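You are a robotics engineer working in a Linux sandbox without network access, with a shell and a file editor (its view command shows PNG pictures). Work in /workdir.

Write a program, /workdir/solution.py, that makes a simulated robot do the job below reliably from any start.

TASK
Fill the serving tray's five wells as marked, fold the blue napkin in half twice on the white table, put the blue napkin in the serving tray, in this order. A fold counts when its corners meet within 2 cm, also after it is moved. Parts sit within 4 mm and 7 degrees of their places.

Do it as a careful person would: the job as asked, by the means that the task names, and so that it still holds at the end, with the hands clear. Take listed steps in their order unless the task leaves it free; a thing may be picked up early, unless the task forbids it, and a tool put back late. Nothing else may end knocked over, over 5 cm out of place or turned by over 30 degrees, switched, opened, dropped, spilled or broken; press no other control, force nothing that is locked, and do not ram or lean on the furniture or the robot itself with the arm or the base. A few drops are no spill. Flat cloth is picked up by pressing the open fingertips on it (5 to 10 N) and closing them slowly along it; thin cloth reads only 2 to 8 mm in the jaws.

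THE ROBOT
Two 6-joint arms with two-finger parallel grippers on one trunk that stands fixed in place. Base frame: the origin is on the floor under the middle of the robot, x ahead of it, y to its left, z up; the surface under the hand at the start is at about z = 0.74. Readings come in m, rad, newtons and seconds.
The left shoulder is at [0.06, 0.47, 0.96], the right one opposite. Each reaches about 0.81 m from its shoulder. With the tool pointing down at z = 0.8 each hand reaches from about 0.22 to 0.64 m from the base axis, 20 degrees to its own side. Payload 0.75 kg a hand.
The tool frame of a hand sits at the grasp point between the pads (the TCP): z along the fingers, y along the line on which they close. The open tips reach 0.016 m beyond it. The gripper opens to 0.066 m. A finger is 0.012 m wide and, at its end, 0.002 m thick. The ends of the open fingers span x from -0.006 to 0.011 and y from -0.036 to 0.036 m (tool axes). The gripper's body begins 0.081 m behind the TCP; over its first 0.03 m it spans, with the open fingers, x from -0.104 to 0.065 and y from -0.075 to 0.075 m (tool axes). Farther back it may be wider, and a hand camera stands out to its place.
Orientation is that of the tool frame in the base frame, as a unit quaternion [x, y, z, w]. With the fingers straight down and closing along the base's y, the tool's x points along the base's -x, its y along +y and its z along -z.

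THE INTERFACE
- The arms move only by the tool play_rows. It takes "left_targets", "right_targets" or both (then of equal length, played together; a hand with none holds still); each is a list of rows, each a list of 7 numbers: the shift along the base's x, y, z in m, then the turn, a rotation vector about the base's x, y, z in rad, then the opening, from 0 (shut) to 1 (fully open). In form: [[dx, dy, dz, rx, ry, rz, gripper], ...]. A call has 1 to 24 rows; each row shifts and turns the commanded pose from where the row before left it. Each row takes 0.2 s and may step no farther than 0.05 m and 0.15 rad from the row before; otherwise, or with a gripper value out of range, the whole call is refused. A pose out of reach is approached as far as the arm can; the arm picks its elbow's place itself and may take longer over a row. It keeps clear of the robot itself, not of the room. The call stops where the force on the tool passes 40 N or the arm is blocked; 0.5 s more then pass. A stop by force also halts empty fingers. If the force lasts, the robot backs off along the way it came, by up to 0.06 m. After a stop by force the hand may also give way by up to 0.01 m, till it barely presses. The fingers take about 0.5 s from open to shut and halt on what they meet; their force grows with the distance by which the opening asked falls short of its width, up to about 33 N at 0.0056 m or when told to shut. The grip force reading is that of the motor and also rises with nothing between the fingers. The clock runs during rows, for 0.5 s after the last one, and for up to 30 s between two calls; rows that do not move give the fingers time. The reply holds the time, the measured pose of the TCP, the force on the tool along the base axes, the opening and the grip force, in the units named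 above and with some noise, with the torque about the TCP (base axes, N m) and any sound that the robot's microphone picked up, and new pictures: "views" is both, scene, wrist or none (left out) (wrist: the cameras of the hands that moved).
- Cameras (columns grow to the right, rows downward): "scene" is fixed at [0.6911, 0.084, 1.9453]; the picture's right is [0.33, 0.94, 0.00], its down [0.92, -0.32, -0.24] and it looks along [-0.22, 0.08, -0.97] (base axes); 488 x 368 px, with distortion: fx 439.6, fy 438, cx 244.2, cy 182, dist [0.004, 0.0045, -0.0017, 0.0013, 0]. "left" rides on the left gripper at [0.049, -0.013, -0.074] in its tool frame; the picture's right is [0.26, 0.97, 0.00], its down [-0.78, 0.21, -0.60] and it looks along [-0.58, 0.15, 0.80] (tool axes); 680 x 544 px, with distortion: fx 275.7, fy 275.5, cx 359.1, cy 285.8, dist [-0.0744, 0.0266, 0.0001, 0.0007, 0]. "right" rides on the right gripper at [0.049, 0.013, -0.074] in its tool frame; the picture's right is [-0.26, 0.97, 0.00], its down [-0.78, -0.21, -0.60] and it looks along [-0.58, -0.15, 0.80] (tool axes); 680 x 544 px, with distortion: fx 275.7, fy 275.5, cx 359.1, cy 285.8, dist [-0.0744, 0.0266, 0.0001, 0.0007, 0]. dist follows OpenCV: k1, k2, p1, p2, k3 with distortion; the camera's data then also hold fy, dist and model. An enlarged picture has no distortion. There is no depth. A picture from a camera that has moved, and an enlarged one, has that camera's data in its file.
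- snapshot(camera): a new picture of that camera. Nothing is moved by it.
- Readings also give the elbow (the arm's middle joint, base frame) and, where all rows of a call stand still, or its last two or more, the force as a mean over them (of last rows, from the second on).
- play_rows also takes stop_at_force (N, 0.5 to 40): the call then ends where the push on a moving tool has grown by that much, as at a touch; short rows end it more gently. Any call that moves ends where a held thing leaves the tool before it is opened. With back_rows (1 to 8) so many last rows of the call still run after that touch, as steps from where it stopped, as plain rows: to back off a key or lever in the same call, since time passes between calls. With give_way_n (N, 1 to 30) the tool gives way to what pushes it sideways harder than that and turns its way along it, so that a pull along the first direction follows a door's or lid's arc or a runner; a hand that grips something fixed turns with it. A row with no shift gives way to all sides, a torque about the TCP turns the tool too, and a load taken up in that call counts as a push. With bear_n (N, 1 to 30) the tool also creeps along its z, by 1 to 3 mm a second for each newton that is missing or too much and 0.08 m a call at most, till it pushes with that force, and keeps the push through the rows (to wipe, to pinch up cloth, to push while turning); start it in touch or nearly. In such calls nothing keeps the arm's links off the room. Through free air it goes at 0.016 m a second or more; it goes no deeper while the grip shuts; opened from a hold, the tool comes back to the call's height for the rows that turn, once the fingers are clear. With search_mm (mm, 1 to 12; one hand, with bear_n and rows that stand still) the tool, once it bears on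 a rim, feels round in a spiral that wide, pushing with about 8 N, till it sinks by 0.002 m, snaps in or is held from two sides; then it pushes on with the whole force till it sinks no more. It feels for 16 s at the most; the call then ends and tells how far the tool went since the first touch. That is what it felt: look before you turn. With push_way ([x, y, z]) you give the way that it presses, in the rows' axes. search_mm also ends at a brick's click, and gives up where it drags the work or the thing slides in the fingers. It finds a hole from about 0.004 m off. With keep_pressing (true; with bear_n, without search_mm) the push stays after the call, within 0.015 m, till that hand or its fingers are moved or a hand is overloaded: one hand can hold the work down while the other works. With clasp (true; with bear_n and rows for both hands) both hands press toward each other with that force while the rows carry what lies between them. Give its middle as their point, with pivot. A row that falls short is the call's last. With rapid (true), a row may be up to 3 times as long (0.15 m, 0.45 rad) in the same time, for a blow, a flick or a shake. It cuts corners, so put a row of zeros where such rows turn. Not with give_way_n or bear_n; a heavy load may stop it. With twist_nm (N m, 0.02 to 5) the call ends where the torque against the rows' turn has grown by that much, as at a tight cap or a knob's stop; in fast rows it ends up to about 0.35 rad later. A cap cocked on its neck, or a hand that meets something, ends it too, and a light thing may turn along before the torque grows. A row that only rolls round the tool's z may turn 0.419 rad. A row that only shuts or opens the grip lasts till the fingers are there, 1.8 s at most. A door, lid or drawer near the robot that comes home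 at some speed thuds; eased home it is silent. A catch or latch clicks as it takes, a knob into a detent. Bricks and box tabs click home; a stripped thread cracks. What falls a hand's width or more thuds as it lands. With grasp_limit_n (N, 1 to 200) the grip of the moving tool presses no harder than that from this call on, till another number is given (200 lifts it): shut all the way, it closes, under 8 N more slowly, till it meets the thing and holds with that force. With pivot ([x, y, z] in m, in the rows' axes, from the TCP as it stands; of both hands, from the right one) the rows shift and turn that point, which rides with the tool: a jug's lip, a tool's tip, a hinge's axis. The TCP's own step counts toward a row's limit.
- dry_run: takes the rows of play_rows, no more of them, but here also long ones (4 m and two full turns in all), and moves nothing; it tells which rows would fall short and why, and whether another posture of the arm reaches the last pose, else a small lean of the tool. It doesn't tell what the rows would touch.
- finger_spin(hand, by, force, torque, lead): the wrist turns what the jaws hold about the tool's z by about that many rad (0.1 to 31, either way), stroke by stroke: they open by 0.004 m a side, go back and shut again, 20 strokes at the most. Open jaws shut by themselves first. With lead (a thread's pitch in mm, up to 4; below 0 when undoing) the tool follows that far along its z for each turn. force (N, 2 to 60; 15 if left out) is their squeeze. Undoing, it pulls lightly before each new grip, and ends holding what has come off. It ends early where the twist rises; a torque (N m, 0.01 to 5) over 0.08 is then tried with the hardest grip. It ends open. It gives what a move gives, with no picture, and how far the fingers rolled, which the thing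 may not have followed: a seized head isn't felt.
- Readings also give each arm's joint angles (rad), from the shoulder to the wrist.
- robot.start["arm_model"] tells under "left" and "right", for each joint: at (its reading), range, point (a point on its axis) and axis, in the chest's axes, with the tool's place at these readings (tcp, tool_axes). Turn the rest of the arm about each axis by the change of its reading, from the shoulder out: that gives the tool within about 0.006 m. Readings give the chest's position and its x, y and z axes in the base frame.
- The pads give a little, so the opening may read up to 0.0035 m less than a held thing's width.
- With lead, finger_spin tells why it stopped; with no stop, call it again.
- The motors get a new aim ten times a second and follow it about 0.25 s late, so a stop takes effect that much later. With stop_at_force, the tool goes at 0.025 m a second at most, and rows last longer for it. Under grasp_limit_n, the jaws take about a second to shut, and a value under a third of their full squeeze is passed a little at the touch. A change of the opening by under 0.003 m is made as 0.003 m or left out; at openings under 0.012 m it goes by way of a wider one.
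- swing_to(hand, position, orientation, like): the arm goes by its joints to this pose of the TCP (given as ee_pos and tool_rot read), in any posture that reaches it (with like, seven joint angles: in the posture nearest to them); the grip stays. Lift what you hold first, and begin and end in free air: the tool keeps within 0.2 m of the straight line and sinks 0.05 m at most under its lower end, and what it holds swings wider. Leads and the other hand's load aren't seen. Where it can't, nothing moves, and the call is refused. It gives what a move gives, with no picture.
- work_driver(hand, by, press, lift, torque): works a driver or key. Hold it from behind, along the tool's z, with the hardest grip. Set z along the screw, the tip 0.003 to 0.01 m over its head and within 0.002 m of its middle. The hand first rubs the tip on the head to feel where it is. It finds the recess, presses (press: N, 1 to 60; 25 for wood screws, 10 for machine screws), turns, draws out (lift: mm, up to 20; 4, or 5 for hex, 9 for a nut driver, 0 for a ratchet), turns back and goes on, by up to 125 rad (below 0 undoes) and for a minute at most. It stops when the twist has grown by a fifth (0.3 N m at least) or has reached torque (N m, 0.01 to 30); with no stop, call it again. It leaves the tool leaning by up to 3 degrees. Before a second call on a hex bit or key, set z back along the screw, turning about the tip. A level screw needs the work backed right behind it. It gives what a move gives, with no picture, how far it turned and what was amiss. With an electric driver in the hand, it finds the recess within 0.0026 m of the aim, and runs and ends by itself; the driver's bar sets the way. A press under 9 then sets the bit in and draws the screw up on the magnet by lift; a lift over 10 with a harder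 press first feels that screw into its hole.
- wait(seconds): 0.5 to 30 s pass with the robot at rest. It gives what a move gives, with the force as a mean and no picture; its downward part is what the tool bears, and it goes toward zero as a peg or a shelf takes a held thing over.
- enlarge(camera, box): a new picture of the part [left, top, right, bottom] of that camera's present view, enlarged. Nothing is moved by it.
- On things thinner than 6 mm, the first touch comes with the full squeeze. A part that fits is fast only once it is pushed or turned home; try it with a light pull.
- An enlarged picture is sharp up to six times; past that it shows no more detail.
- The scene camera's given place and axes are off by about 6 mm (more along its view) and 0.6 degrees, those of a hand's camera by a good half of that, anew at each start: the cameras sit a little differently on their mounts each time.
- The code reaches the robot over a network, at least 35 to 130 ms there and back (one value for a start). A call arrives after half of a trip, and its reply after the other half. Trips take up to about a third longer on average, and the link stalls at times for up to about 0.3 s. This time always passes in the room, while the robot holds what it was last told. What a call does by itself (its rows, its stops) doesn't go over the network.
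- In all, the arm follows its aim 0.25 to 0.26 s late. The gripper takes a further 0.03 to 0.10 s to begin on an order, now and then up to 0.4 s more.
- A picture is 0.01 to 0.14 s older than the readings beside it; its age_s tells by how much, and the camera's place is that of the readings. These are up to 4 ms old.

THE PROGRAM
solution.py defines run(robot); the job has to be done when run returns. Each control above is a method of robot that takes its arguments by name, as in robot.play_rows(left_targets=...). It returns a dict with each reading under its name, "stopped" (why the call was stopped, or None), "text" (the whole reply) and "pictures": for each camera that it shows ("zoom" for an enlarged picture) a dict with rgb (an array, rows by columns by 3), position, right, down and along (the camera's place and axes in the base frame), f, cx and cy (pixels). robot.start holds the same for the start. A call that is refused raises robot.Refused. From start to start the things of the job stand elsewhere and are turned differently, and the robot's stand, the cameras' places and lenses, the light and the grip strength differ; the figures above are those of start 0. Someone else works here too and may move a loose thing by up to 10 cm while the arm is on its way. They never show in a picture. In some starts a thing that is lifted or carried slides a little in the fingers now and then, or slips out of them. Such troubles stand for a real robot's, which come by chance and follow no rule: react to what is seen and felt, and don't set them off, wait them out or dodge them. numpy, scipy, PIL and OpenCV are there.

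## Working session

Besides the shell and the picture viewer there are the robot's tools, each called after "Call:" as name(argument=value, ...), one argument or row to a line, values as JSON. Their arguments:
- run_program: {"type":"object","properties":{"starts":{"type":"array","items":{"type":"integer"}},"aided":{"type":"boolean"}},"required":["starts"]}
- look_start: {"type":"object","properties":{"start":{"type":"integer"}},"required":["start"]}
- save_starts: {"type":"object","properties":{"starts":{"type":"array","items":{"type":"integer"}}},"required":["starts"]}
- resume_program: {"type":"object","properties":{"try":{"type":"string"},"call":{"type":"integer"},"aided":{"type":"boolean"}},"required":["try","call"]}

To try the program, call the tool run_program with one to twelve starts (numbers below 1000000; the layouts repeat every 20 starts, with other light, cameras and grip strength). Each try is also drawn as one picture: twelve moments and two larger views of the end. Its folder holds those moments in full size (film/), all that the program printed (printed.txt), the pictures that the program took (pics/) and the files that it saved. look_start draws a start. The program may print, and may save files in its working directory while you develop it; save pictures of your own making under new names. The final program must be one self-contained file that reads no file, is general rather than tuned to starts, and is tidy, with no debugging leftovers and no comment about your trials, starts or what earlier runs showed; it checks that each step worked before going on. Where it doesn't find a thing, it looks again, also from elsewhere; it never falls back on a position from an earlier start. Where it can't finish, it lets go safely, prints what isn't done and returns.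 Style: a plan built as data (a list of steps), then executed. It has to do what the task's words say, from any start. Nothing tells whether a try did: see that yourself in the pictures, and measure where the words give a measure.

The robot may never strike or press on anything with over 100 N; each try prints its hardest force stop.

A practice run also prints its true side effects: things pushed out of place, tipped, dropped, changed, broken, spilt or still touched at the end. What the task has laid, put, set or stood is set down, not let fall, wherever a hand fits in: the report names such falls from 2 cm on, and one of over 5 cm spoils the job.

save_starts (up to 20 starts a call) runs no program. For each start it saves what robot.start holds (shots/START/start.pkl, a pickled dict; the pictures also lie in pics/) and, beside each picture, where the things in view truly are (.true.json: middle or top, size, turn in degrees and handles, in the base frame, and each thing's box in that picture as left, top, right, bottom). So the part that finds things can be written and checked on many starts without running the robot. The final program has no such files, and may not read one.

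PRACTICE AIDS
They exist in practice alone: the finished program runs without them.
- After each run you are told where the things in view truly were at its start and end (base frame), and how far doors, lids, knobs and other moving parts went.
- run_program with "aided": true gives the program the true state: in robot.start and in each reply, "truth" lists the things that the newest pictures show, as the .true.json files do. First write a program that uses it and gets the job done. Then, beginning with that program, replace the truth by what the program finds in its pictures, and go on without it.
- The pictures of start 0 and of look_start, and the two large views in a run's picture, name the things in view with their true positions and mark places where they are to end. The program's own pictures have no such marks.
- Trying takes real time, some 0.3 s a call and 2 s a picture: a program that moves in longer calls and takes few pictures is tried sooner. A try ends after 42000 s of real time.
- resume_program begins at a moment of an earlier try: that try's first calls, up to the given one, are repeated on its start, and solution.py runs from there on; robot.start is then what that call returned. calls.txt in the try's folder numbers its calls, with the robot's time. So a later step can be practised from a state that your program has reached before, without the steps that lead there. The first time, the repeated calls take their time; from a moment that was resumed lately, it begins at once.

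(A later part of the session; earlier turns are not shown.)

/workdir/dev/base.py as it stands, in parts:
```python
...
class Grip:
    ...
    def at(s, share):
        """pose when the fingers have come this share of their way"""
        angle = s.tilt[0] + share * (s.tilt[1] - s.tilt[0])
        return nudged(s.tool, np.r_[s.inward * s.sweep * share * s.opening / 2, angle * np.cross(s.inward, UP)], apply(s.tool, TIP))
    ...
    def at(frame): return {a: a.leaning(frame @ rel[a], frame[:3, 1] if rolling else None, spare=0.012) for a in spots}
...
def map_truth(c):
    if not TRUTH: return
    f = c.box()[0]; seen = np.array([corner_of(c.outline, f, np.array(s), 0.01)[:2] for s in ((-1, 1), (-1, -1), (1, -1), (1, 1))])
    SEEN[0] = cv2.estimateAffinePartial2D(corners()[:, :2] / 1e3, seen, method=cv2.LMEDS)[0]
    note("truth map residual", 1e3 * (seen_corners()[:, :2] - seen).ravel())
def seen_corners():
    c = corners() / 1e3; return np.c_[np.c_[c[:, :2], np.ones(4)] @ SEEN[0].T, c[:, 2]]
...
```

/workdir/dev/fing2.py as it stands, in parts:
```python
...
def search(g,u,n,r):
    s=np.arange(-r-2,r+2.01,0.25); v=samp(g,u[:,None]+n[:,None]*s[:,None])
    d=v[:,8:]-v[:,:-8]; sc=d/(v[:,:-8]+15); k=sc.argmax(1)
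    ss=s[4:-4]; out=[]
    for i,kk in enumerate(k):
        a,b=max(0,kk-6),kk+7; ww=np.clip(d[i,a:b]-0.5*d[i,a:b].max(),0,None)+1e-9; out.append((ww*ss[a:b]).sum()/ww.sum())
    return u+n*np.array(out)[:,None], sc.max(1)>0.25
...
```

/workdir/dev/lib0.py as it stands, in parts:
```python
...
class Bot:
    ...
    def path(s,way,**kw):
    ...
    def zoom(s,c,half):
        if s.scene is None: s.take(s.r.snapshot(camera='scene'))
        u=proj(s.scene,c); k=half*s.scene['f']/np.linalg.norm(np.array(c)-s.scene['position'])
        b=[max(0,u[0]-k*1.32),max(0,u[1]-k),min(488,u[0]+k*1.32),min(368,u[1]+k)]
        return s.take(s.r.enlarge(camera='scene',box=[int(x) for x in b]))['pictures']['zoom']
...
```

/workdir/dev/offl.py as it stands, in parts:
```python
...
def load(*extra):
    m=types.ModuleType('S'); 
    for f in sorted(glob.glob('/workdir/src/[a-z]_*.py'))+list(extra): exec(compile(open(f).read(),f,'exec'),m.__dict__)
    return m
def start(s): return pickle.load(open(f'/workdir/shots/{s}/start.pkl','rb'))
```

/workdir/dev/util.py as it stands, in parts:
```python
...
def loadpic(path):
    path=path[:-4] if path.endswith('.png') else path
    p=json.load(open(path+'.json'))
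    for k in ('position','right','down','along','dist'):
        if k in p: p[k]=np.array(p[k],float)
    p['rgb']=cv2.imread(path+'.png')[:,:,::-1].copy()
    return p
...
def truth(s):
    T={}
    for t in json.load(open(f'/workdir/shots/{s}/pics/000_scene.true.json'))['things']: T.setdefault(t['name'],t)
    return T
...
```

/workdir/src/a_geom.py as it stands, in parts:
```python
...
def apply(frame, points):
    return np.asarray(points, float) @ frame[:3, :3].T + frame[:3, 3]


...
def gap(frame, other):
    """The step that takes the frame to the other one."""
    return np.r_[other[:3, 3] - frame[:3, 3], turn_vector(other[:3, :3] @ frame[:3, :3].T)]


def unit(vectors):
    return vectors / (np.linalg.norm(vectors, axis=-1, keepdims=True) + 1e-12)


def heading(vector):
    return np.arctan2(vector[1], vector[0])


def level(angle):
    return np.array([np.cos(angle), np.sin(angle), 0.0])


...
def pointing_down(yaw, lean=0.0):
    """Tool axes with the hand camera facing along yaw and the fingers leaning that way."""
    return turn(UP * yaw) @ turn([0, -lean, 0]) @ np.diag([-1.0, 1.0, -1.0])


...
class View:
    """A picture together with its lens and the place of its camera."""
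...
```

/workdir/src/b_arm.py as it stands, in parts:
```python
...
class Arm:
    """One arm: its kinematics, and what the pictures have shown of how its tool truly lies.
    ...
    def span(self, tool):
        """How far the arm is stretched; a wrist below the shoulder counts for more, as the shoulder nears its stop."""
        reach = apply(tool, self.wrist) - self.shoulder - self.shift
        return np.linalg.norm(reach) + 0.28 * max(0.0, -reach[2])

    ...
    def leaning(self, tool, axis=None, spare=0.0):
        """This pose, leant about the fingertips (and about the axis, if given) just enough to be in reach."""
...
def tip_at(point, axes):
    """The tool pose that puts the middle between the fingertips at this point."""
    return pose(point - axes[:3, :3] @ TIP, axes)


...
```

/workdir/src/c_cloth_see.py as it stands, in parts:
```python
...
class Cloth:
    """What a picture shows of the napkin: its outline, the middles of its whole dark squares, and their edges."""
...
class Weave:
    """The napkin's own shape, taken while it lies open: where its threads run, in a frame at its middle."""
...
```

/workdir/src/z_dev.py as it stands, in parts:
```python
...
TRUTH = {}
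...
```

View /workdir/dev/t.png

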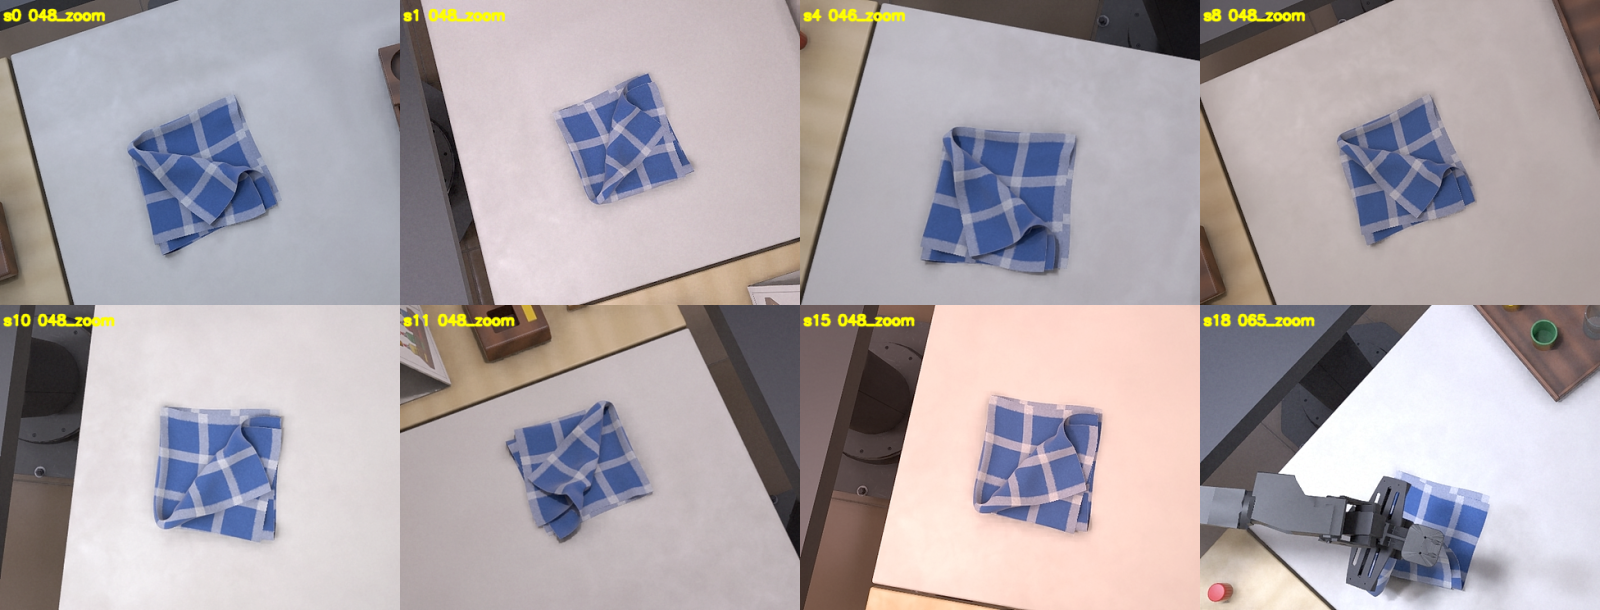

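```bash
cd /workdir && cat dev/offl.py dev/util.py | cut -c1-220; cat dev/layouts.txt | cut -c1-220 | head -24; cat > dev/t13.py <<'E'
import sys; sys.path.insert(0,'dev')
import numpy as np, offl, util, glob, re
S=offl.load('dev/base.py')
for s in (0,1,2,3,4,5,8,9,10,11,15,18):
    z=sorted(glob.glob(f'runs/022_start{s}/pics/*zoom.png'))[0]
    c=S.Cloth(S.View(util.loadpic(z))); w=S.Weave(c)
    l=[l for l in open(f'runs/022_start{s}/log.txt') if 'NAPKIN start' in l][0]; T=np.array(eval(re.search(r'(\[\[.*\]\])',l).group(1)))/1e3
    S.TRUTH['blue napkin']=dict(own_corners=T); S.note=lambda *a:None; S.map_truth(c); C=S.seen_corners()[:,:2]
    out=[]
    for axis in (0,1):
        h=S.HALF_SIDE-0.018
        p=[S.apply(w.frame,w.at(*((0,k*h) if axis==0 else (k*h,0))))[:2] for k in (1,-1)]
        u=S.unit(p[1]-p[0]); n=np.array([-u[1],u[0]])
        loc=np.c_[(C-p[0])@u,(C-p[0])@n]
        pairs=((0,3),(1,2)) if axis==0 else ((3,2),(0,1))
        out+= [[round(1e3*(loc[b,0]-loc[a,0]),1), round(1e3*(abs(loc[b,1])-abs(loc[a,1])),1)] for a,b in pairs]
    print(s,(1e3*w.frame[:2,3]).round(),np.degrees(S.heading(w.frame[:3,0])).round(1),out)
E
python3 dev/t13.py
```

```text
"""offline harness: loads src + extras, builds arms from a saved start"""
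import sys, glob, types, pickle
sys.path.insert(0,'/workdir/dev')
def load(*extra):
    m=types.ModuleType('S'); 
    for f in sorted(glob.glob('/workdir/src/[a-z]_*.py'))+list(extra): exec(compile(open(f).read(),f,'exec'),m.__dict__)
    return m
def start(s): return pickle.load(open(f'/workdir/shots/{s}/start.pkl','rb'))
import json, pickle, numpy as np, cv2
np.set_printoptions(precision=4,suppress=True,linewidth=200)
def loadpic(path):
    path=path[:-4] if path.endswith('.png') else path
    p=json.load(open(path+'.json'))
    for k in ('position','right','down','along','dist'):
        if k in p: p[k]=np.array(p[k],float)
    p['rgb']=cv2.imread(path+'.png')[:,:,::-1].copy()
    return p
def start(s): return pickle.load(open(f'/workdir/shots/{s}/start.pkl','rb'))
def truth(s):
    T={}
    for t in json.load(open(f'/workdir/shots/{s}/pics/000_scene.true.json'))['things']: T.setdefault(t['name'],t)
    return T
def proj(p,X):
    X=np.asarray(X,float); d=X-p['position']
    z=d@p['along']; x=d@p['right']/z; y=d@p['down']/z
    if 'dist' in p:
        k1,k2,p1,p2,k3=p['dist']; r=x*x+y*y; g=1+r*(k1+r*(k2+r*k3))
        x,y=x*g+2*p1*x*y+p2*(r+2*x*x), y*g+p1*(r+2*y*y)+2*p2*x*y
    return np.stack([p['f']*x+p['cx'],p.get('fy',p['f'])*y+p['cy']],-1)
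def ortho(p,c,yaw,z,xr,yr,res):
    a=np.radians(yaw); u=np.arange(xr[0],xr[1],res); v=np.arange(yr[1],yr[0],-res)
    U,V=np.meshgrid(u,v)
    X=np.stack([c[0]+U*np.cos(a)-V*np.sin(a),c[1]+U*np.sin(a)+V*np.cos(a),U*0+z],-1)
    m=proj(p,X).astype(np.float32)
    return cv2.remap(p['rgb'],m[...,0],m[...,1],cv2.INTER_CUBIC)
def scatter(x,y,c=None,title='',w=320,h=300):
    im=np.full((h,w,3),255,np.uint8);x=np.array(x);y=np.array(y)
    fx=lambda v:int(30+(v-x.min())/(np.ptp(x)+1e-12)*(w-40));fy=lambda v:int(h-25-(v-y.min())/(np.ptp(y)+1e-12)*(h-50))
    cv2.line(im,(fx(0),0),(fx(0),h),(200,200,200));cv2.line(im,(0,fy(0)),(w,fy(0)),(200,200,200))
    pal=[(255,0,0),(0,0,255),(0,160,0),(200,0,200),(0,160,200),(100,100,100),(0,0,0)]
    for i in range(len(x)): cv2.circle(im,(fx(x[i]),fy(y[i])),2,pal[int(c[i])%7] if c is not None else pal[0],-1)
    cv2.putText(im,f'{title} y[{y.min():.3g},{y.max():.3g}]',(2,12),0,0.42,(0,0,0));cv2.putText(im,f'x[{x.min():.3g},{x.max():.3g}]',(2,h-5),0,0.42,(0,0,0))
    return im
== 0 [0.342, 0.2883, 0.9901] [0.3507, 0.0002, 0.9515] [0.6911 0.084  1.9453] [-0.0001, -0.0001, 0.9601]
   serving tray [0.568, 0.34, 0.756] [0.3, 0.33, 0.032] 86.0
   juice glass [0.585, 0.424, 0.786] [0.056, 0.055, 0.08] 86.0
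   green dip pot [0.676, 0.372, 0.769] [0.05, 0.049, 0.046] 86.0
   yellow butter pot [0.668, 0.272, 0.767] [0.043, 0.042, 0.042] 86.0
   white salt shaker [0.571, 0.245, 0.773] [0.027, 0.027, 0.055] 86.0
   black pepper shaker [0.578, 0.329, 0.773] [0.027, 0.027, 0.055] 86.0
   blue napkin [[0.261, 0.169], [0.259, -0.194], [0.62, -0.203], [0.622, 0.161]]
   white table [0.52, 0.13, 0.74] [0.9, 0.61] -90.0
   serving tray [0.61, 0.337, 0.746] [0.282, 0.23] 86.0
== 1 [0.3359, 0.3741, 1.0646] [0.3499, 0.0191, 0.9498] [ 0.3015 -0.1402  1.9244] [0.0001, 0.0001, 0.9601]
   serving tray [0.503, 0.396, 0.756] [0.3, 0.33, 0.032] -98.0
   juice glass [0.481, 0.313, 0.786] [0.056, 0.055, 0.08] -98.0
   green dip pot [0.393, 0.371, 0.769] [0.05, 0.049, 0.046] -98.0
   yellow butter pot [0.407, 0.47, 0.767] [0.043, 0.042, 0.042] -98.0
   white salt shaker [0.506, 0.492, 0.773] [0.027, 0.027, 0.055] -98.0
   black pepper shaker [0.494, 0.407, 0.773] [0.027, 0.027, 0.055] -98.0
   blue napkin [[0.329, 0.131], [0.28, -0.227], [0.633, -0.286], [0.685, 0.074]]
   white table [0.52, 0.13, 0.74] [0.9, 0.61] -90.0
   serving tray [0.462, 0.402, 0.746] [0.282, 0.23] -98.0
== 2 [0.3782, 0.4308, 1.0434] [0.286, 0.0175, 0.9517] [0.5134 0.2635 1.963 ] [0.0001, 0.0001, 0.9598]
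   serving tray [0.565, 0.343, 0.756] [0.3, 0.33, 0.032] -88.0
   juice glass [0.557, 0.258, 0.786] [0.056, 0.055, 0.08] -88.0
   green dip pot [0.461, 0.3, 0.769] [0.05, 0.049, 0.046] -88.0
0 [436. -33.] -1.1 [[np.float64(8.6), np.float64(3.1)], [np.float64(9.6), np.float64(-2.1)], [np.float64(-4.3), np.float64(2.7)], [np.float64(-4.3), np.float64(-1.8)]]
1 [482. -92.] -10.0 [[np.float64(8.7), np.float64(2.7)], [np.float64(11.1), np.float64(-0.9)], [np.float64(-4.5), np.float64(2.9)], [np.float64(-7.2), np.float64(-1.7)]]
2 [443. -86.] -4.2 [[np.float64(9.3), np.float64(2.5)], [np.float64(9.3), np.float64(-2.6)], [np.float64(-5.7), np.float64(2.6)], [np.float64(-4.7), np.float64(-0.6)]]
3 [490. -30.] -1.2 [[np.float64(8.6), np.float64(3.1)], [np.float64(9.6), np.float64(-2.2)], [np.float64(-4.3), np.float64(3.1)], [np.float64(-4.3), np.float64(-1.5)]]
4 [483.  -3.] 6.6 [[np.float64(9.6), np.float64(4.0)], [np.float64(10.6), np.float64(-1.7)], [np.float64(-5.2), np.float64(1.5)], [np.float64(-5.3), np.float64(-2.5)]]
5 [482. -40.] -1.9 [[np.float64(9.2), np.float64(3.5)], [np.float64(9.2), np.float64(-2.8)], [np.float64(-4.3), np.float64(2.0)], [np.float64(-4.3), np.float64(-1.6)]]
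8 [417. -80.] -8.3 [[np.float64(8.1), np.float64(1.8)], [np.float64(9.1), np.float64(-1.3)], [np.float64(-5.2), np.float64(2.7)], [np.float64(-5.1), np.float64(-1.2)]]
9 [ 461. -107.] -5.7 [[np.float64(9.3), np.float64(3.1)], [np.float64(9.2), np.float64(-1.9)], [np.float64(-5.9), np.float64(1.6)], [np.float64(-4.9), np.float64(-1.1)]]
10 [495. -89.] -5.2 [[np.float64(7.7), np.float64(1.9)], [np.float64(8.8), np.float64(-2.0)], [np.float64(-4.4), np.float64(2.3)], [np.float64(-5.4), np.float64(-0.5)]]
11 [472.  13.] 7.0 [[np.float64(8.6), np.float64(3.9)], [np.float64(8.6), np.float64(-2.5)], [np.float64(-5.7), np.float64(0.3)], [np.float64(-5.7), np.float64(0.6)]]
15 [510. -23.] -1.9 [[np.float64(7.6), np.float64(1.5)], [np.float64(8.6), np.float64(-1.7)], [np.float64(-5.7), np.float64(6.1)], [np.float64(-5.7), np.float64(4.5)]]
18 [502. -86.] 3.5 [[np.float64(-6.8), np.float64(-11.6)], [np.float64(-6.8), np.float64(15.2)], [np.float64(-20.6), np.float64(-43.8)], [np.float64(-20.6), np.float64(-15.9)]]
```

```bash
cd /workdir && cat > dev/t14.py <<'E'
import sys; sys.path.insert(0,'dev')
import numpy as np, offl, util
S=offl.load('dev/base.py'); st=offl.start(0); L,R=S.Arm('left',st),S.Arm('right',st)
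def lean(a,p,yaw,spare=0.014):
    t=S.tip_at(np.r_[p[:2],0.7415],S.pointing_down(yaw)); u=a.leaning(t,t[:3,1],spare)
    return np.degrees(np.linalg.norm(S.gap(t,u)[3:])) if a.span(u)<=S.LONGEST_SPAN-spare else 99
def need(c,yaw,inl=0.163,inr=0.163):
    u=S.level(yaw)[:2]; return lean(L,c-inl*u,yaw),lean(R,c+inr*u,yaw+np.pi)
for s in range(20):
    T=util.truth(s); C=np.array(T['blue napkin']['own_corners'])[:,:2]; c=C.mean(0); d=C[2]+C[3]-C[0]-C[1]; yaw=np.arctan2(d[1],d[0])
    best=min((max(2*a,b),dy,a,b) for dy in np.arange(0,-0.16,-0.01) for a,b in [need(c+[0,dy],yaw)])
    tb=T['white table']; ctr=tb.get('middle',tb.get('top'))
    print(s,(1e3*c).round(),round(np.degrees(yaw)),'now',np.round(need(c,yaw)),'best dy',np.round(best[1:],2),'table',ctr)
print()
for yaw in (0,-10,-20,-30):
    for x in (0.43,0.46,0.49):
        print(yaw,x,[tuple(int(v) for v in need(np.array([x,y]),np.radians(yaw))) for y in (-0.04,-0.06,-0.08,-0.1,-0.12,-0.14)])
E
python3 dev/t14.py
```

```text
0 [440. -17.] -1 now [ 0. 99.] best dy [-0.1 25.8 41.8] table [0.52, 0.13, 0.74]
1 [482. -77.] -9 now [ 6. 99.] best dy [-0. 35. 99.] table [0.52, 0.13, 0.74]
2 [438. -70.] -5 now [ 0. 99.] best dy [-0.  13.2 36.7] table [0.52, 0.13, 0.74]
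3 [491. -17.] -1 now [ 0. 99.] best dy [-0.1 36.7 99. ] table [0.57, 0.13, 0.74]
4 [472.  -6.] 7 now [ 0. 99.] best dy [-0.  11.5 99. ] table [0.57, 0.13, 0.74]
5 [475. -50.] -1 now [ 3. 99.] best dy [-0.  29.8 99. ] table [0.57, 0.13, 0.74]
6 [463.  53.] 1 now [ 0. 99.] best dy [-0.1 18.9 99. ] table [0.52, 0.18, 0.74]
7 [477. -75.] -4 now [14. 99.] best dy [-0.  21.8 99. ] table [0.57, 0.13, 0.74]
8 [420. -80.] -8 now [ 0. 30.] best dy [-0.   7.5 22.4] table [0.52, 0.08, 0.74]
9 [ 458. -104.] -6 now [30. 42.] best dy [ 0.  30.4 42.4] table [0.52, 0.08, 0.74]
10 [502. -65.] -5 now [11. 99.] best dy [-0.  25.2 99. ] table [0.57, 0.13, 0.74]
11 [462.  -1.] 7 now [ 0. 99.] best dy [-0.  13.2 99. ] table [0.52, 0.18, 0.74]
12 [ 448. -125.] 12 now [99. 32.] best dy [-0.1 99.   5.2] table [0.52, 0.08, 0.74]
13 [430. -12.] -3 now [ 0. 99.] best dy [-0.1  9.2 37.8] table [0.52, 0.18, 0.74]
14 [429. -43.] 5 now [ 0. 99.] best dy [-0.   5.2 99. ] table [0.52, 0.13, 0.74]
15 [491. -17.] -1 now [ 0. 99.] best dy [-0.1 36.7 99. ] table [0.57, 0.13, 0.74]
16 [447. -73.] -7 now [ 0. 99.] best dy [-0.  18.3 35. ] table [0.52, 0.13, 0.74]
17 [491. -17.] -1 now [ 0. 99.] best dy [-0.1 36.7 99. ] table [0.57, 0.13, 0.74]
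18 [486. -78.] 3 now [99 99] best dy [-0.1 99.  20.6] table [0.57, 0.13, 0.74]
19 [522. -56.] -5 now [12. 99.] best dy [-0.  37.8 99. ] table [0.57, 0.13, 0.74]

0 0.43 [(0, 99), (0, 99), (18, 39), (99, 30), (99, 23), (99, 18)]
0 0.46 [(0, 99), (8, 99), (99, 99), (99, 48), (99, 36), (99, 29)]
0 0.49 [(4, 99), (17, 99), (99, 99), (99, 99), (99, 99), (99, 45)]
-10 0.43 [(0, 99), (0, 99), (0, 36), (6, 25), (19, 19), (99, 14)]
-10 0.46 [(0, 99), (0, 99), (2, 99), (12, 48), (26, 33), (99, 25)]
-10 0.49 [(0, 99), (0, 99), (8, 99), (18, 99), (38, 99), (99, 44)]
-20 0.43 [(0, 99), (0, 99), (0, 29), (0, 18), (3, 12), (11, 7)]
-20 0.46 [(0, 99), (0, 99), (0, 99), (1, 99), (8, 27), (16, 20)]
-20 0.49 [(0, 99), (0, 99), (0, 99), (5, 99), (13, 99), (21, 41)]
-30 0.43 [(0, 99), (0, 99), (0, 17), (0, 8), (0, 2), (2, 0)]
-30 0.46 [(0, 99), (0, 99), (0, 99), (0, 32), (1, 18), (6, 12)]
-30 0.49 [(0, 99), (0, 99), (0, 99), (0, 99), (5, 99), (11, 33)]
```

```bash
cd /workdir && for s in 0 1 4 8 10 11 15; do grep -o "'entry.*" runs/022_start$s/log.txt | cut -c1-140; grep "^AT" runs/022_start$s/log.txt | sed 's/corners.*top/ top/' | awk '{printf "%s | ", $0} /shut/{print ""}' | sed 's/AT //g; s/tip off//g; s/ w [0-9.]*//g; s/top 0.//g; s/  */ /g'; done; grep -A32 "NAPKIN fold1" runs/022_start4/log.txt | cut -c1-200
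```

```text
'entry': 0.028, 'first': 0, 'under': 0.022, 'plough': 45, 'grip': 55, 'depth': 0.012, 'dip': 0.0, 'rise': 0.002, 'last': 90, 'retry': {'forc
hover [-8. -0.3 29.7] 755 | hover [-3.6 -1.3 9. ] 755 | down [-3.8 -1.2 4. ] 755 | in [-8.1 9.9 4.3] 755 | turned [-7.2 8.3 5. ] 763 | slid [-61.4 7.8 5.3] 771 | shut [ 2.6 -0.7 6.1] 769 | 
laid [ 4.6 -1.4 15.1] 781 | hover [-8.3 3.9 33.3] 779 | hover [-5. -1.9 6.2] 779 | down [-4.2 -1.2 4. ] 779 | in [-17.2 10.4 4.3] 779 | turned [-18.3 14.7 3.1] 778 | slid [-17.7 13.7 3. ] 778 | shut [-2.4 0.3 4.2] 777 | 
'entry': 0.012, 'first': 30, 'under': 0.018, 'plough': 45, 'grip': 55, 'depth': 0.016, 'dip': 0.0, 'rise': 0.002, 'last': 90, 'retry': {'for
hover [-3. 0.3 35.7] 755 | hover [-6. -2. 8.9] 755 | down [-5.4 -2.1 4.8] 755 | in [-2.2 1.4 6. ] 756 | turned [-0.9 1.5 6.7] 768 | slid [-4.1 3.6 4.9] 763 | shut [ 2.4 -1.6 5.4] 768 | 
laid [ 6.2 -1.1 14.5] 781 | hover [-8.2 -3.4 27.6] 78 | hover [-7. -4.6 6.4] 78 | down [-6.3 -3.2 1.1] 78 | in [-15.7 7.9 1.7] 78 | turned [-1. 3. 2.3] 779 | slid [-22.2 18.1 2.5] 779 | shut [11.8 -4.2 6.7] 779 | 
'entry': 0.012, 'first': 30, 'under': 0.018, 'plough': 55, 'grip': 55, 'depth': 0.012, 'dip': 0.0, 'rise': 0.002, 'last': 90, 'retry': {'for
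hover [-3. 1.4 35. ] 755 | hover [-3.1 -2.3 7.6] 755 | down [-2.5 -1.8 4.8] 755 | in [1.9 1.2 6.4] 757 | turned [-0.1 2.7 6.7] 76 | slid [-2.2 4.6 5.5] 759 | shut [4.9 0.4 5.9] 77 | 
laid [ 5.3 -2.2 12.7] 782 | hover [-9.1 -2.1 28.6] 78 | hover [-6. -4.1 4.5] 78 | down [-5. -2. 3.2] 78 | in [-12.4 5.9 3.2] 78 | turned [-6.3 5.4 3.2] 78 | slid [-16. 10.2 2.9] 78 | shut [1.8 1.1 4.7] 779 | 
'entry': 0.028, 'first': 0, 'under': 0.022, 'plough': 45, 'grip': 70, 'depth': 0.012, 'dip': -0.002, 'rise': 0.005, 'last': 100, 'retry': {'
hover [-6.9 -2. 28.3] 755 | hover [-4.2 -1.1 9.5] 755 | down [-4.2 -1.1 2.8] 755 | in [-9.1 12.7 3.1] 755 | turned [-7.4 9.9 3.9] 764 | slid [-26.9 10.1 4.4] 768 | shut [0.2 0.3 4.1] 763 | 
laid [ 3.9 -1.5 11.8] 779 | hover [-10.8 1.9 32.3] 777 | hover [-3.5 -3. 5.1] 777 | down [-2.5 -1.6 3.4] 777 | in [-19.7 13.5 3.1] 777 | turned [-23. 17.8 3.2] 778 | slid [ 17.5 -16.2 4.7] 777 | shut [-1.5 2. 14.6] 777 | 
hover [-9. 4.2 33.3] 777 | hover [-3.9 -0.6 7.4] 777 | down [-3.5 -0.8 3.3] 777 | in [-22. 16.4 3.3] 777 | turned [-5.5 9.9 3. ] 777 | slid [-3.6 10. 3.2] 777 | shut [ 5. -0.9 9.8] 776 | 
'entry': 0.018, 'first': 15, 'under': 0.018, 'plough': 45, 'grip': 70, 'depth': 0.012, 'dip': 0.0, 'rise': 0.005, 'last': 90, 'retry': {'for
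hover [-6.2 0.1 35.5] 754 | hover [-4.9 -1.9 7. ] 754 | down [-5. -2.5 3.9] 754 | in [-1.9 -0.1 4.9] 754 | turned [-4. -0.1 4.3] 761 | slid [-3.1 2.8 6.3] 762 | shut [-0.5 0.9 4.9] 767 | 
laid [ 3.8 -1.3 13.7] 781 | hover [-10. -1.9 27.4] 779 | hover [-6.5 -1.5 5. ] 779 | down [-6. -0.9 5. ] 779 | in [-11.2 8.5 4.9] 779 | turned [-16.1 14.2 5.1] 778 | slid [-2.3 1.7 5.3] 778 | shut [-1.4 0.4 1.8] 778 | 
'entry': 0.028, 'first': 0, 'under': 0.022, 'plough': 55, 'grip': 70, 'depth': 0.016, 'dip': 0.0, 'rise': 0.005, 'last': 90, 'retry': {'forc
hover [-6.9 1.2 26.7] 755 | hover [-1.4 -3.1 9.5] 755 | down [-1.6 -2.9 1.7] 755 | in [-6.6 11.5 1.5] 755 | turned [-2. 4.3 2.8] 763 | slid [-4.2 5. 1.9] 762 | shut [-1.9 3.8 4.1] 767 | 
laid [ 2.9 -4.1 10. ] 779 | hover [-8.9 1.1 30.4] 778 | hover [-3.8 -2. 7. ] 778 | down [-3.7 -2.7 3.9] 778 | in [-18.5 11.2 3.9] 778 | turned [-17.4 13.1 2.8] 778 | slid [-7.6 2.1 1.7] 778 | shut [0.5 1.9 7.8] 777 | 
'entry': 0.012, 'first': 30, 'under': 0.018, 'plough': 55, 'grip': 70, 'depth': 0.012, 'dip': -0.002, 'rise': 0.005, 'last': 100, 'retry': {
hover [-4.8 -1. 36.1] 755 | hover [-6.7 -0.1 7.6] 755 | down [-5.1 -0.1 3.9] 755 | in [-7.4 4.5 4. ] 755 | turned [-2.3 1.3 7.1] 763 | slid [-3.2 2.5 5.1] 759 | shut [1.6 0.8 6.5] 766 | 
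laid [ 2.1 -1.8 12.7] 778 | hover [-10. -1.2 28.3] 776 | hover [-4.1 -4.8 5.4] 776 | down [-3.5 -3. 4.3] 776 | in [-12.1 7.3 4.4] 776 | turned [-11.7 6.5 4.9] 775 | slid [-16. 10.2 4. ] 775 | shut [-0.7 0.6 7.3] 774 | 
    NAPKIN fold1 [[527, 133, 741], [533, -230, 741], [533, -240, 741], [527, 124, 742]] 0.755 0.53 d03 d12 d01 d23 d02 d13 9 10 363 364 373 354
    seen [454.  -48.9] 0.3 [192.2 375.3] 0.51 18
    nose [ 359.  -224.6  740. ] side [ 383.1 -236.5  740. ] width 182.22862046016277
[17] t=38.8 (311) | r [ 374.5 -262.7  921.5] F[-5.3 -6.3 -1.2] T[-7.  9. 11.] w54.6 
[18] t=41.4 (320) | r [ 393.1 -230.7  872.5] F[ 5.1  4.5 -4.4] T[-13.  10.   0.] w54.6 
[19] t=42.4 (324) | r [ 384.3 -225.7  848. ] F[1.9 1.2 4.3] T[-15.  13.   7.] w54.6 
    bearings right 178 0.91 2.2 [ -2.2   2.5   0.7 -22.1  -5.  -15.4]
[20] t=43.9 (330) | r [ 344.8 -229.4  806.7] F[2.5 1.3 2.2] T[ -1. -10.  10.] w54.6 
AT hover tip off [-3.   1.4 35. ] corners [[195, 365, 1], [196, 0, 1], [196, -10, 1], [195, 356, 2]] top 0.755 w 54.6
[21] t=45.1 (334) | r [ 345.6 -232.3  779.3] F[-2.3 -1.4  5.9] T[-18.  10.   1.] w54.6 
AT hover tip off [-3.1 -2.3  7.6] corners [[195, 369, 1], [196, 4, 1], [196, -7, 1], [195, 360, 2]] top 0.755 w 54.6
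[22] t=47.1 (341) | r [ 345.8 -232.2  776.1] F[-5.2 -3.3  7.2] T[-1.  3.  7.] w54.0 
AT down tip off [-2.5 -1.8  4.8] corners [[195, 369, 1], [196, 3, 1], [196, -7, 1], [194, 360, 2]] top 0.755 w 54.0
[23] t=50.1 (368) | r [ 381.4 -221.   778. ] F[-3.8 -1.9  4.7] T[ 15.  -4. -14.] w54.6 
AT in tip off [1.9 1.2 6.4] corners [[159, 357, 1], [160, -8, 1], [160, -17, 1], [159, 348, 2]] top 0.757 w 54.6
[24] t=52.9 (407) | r [ 407.8 -218.9  778.3] F[-5.2 -1.1  3.3] T[-17.  -3.  -2.] w54.6 
AT turned tip off [-0.1  2.7  6.7] corners [[134, 357, 1], [135, -9, 1], [135, -18, 1], [133, 348, 2]] top 0.76 w 54.6
[25] t=56.1 (451) | r [ 497.8 -211.5  777.1] F[-6.7 -1.7  3.5] T[ 11. -12.   3.] w54.6 
AT slid tip off [-2.2  4.6  5.5] corners [[43, 350, 1], [44, -16, 2], [42, -25, 4], [43, 341, 2]] top 0.759 w 54.6
[26] t=58.2 (481) | r [ 495.4 -221.2  763. ] F[ 2.3  1.9 -0.1] T[ 1.  6. -3.] w2.0 
AT shut tip off [4.9 0.4 5.9] corners [[41, 344, 1], [36, -18, 5], [36, -26, 12], [40, 336, 2]] top 0.77 w 2.0
    corner across, depth 39.666621036937386 21.120566475249326
[27] t=59.4 (495) | r [ 499.  -225.7  787.2] F[ 6.3  1.9 -5.8] T[-14.   8.  -4.] w2.0 
HELD [[-40, -2, 12], [-43, 8, -1]] w 2.0
[28] t=62.0 (524) | r [ 497.7 -235.2  839.5] F[-1.   0.4 -5.4] T[  3. -10.  -8.] w2.0 
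    bend [ 23.6  32.  121.3 -48.2 -32.  114.1] [ 30.8  23.6 101.1  -3.8  33.   89.3] [ 30.3  25.6 100.7  -5.3  33.4  90.5] 9
HELD [[-35, -13, 14], [-45, 1, 2]] w 2.0
[29] t=64.8 (555) | r [ 497.8 -249.8  945.2] F[ 0.7  0.1 -6.3] T[ 20.  -1. -11.] w2.0 
HELD [[-34, -17, 10], [-42, 1, 1]] w 2.0
[30] t=66.8 (576) | r [ 499.2 -148.1  905. ] F[-5.1 -7.5  1.5] T[ 7.  3. 10.] w2.0 
    NAPKIN drawn [[567, -26, 741], [534, -167, 902], [532, -141, 911], [567, -35, 742]] 0.911 0.28 d03 d12 d01 d23 d02 d13 9 28 217 203 208 210
    seen [ 486.5 -129.9] 1.0 [181.8 218.2] 0.243 7
    heading 90.32010114116365
```

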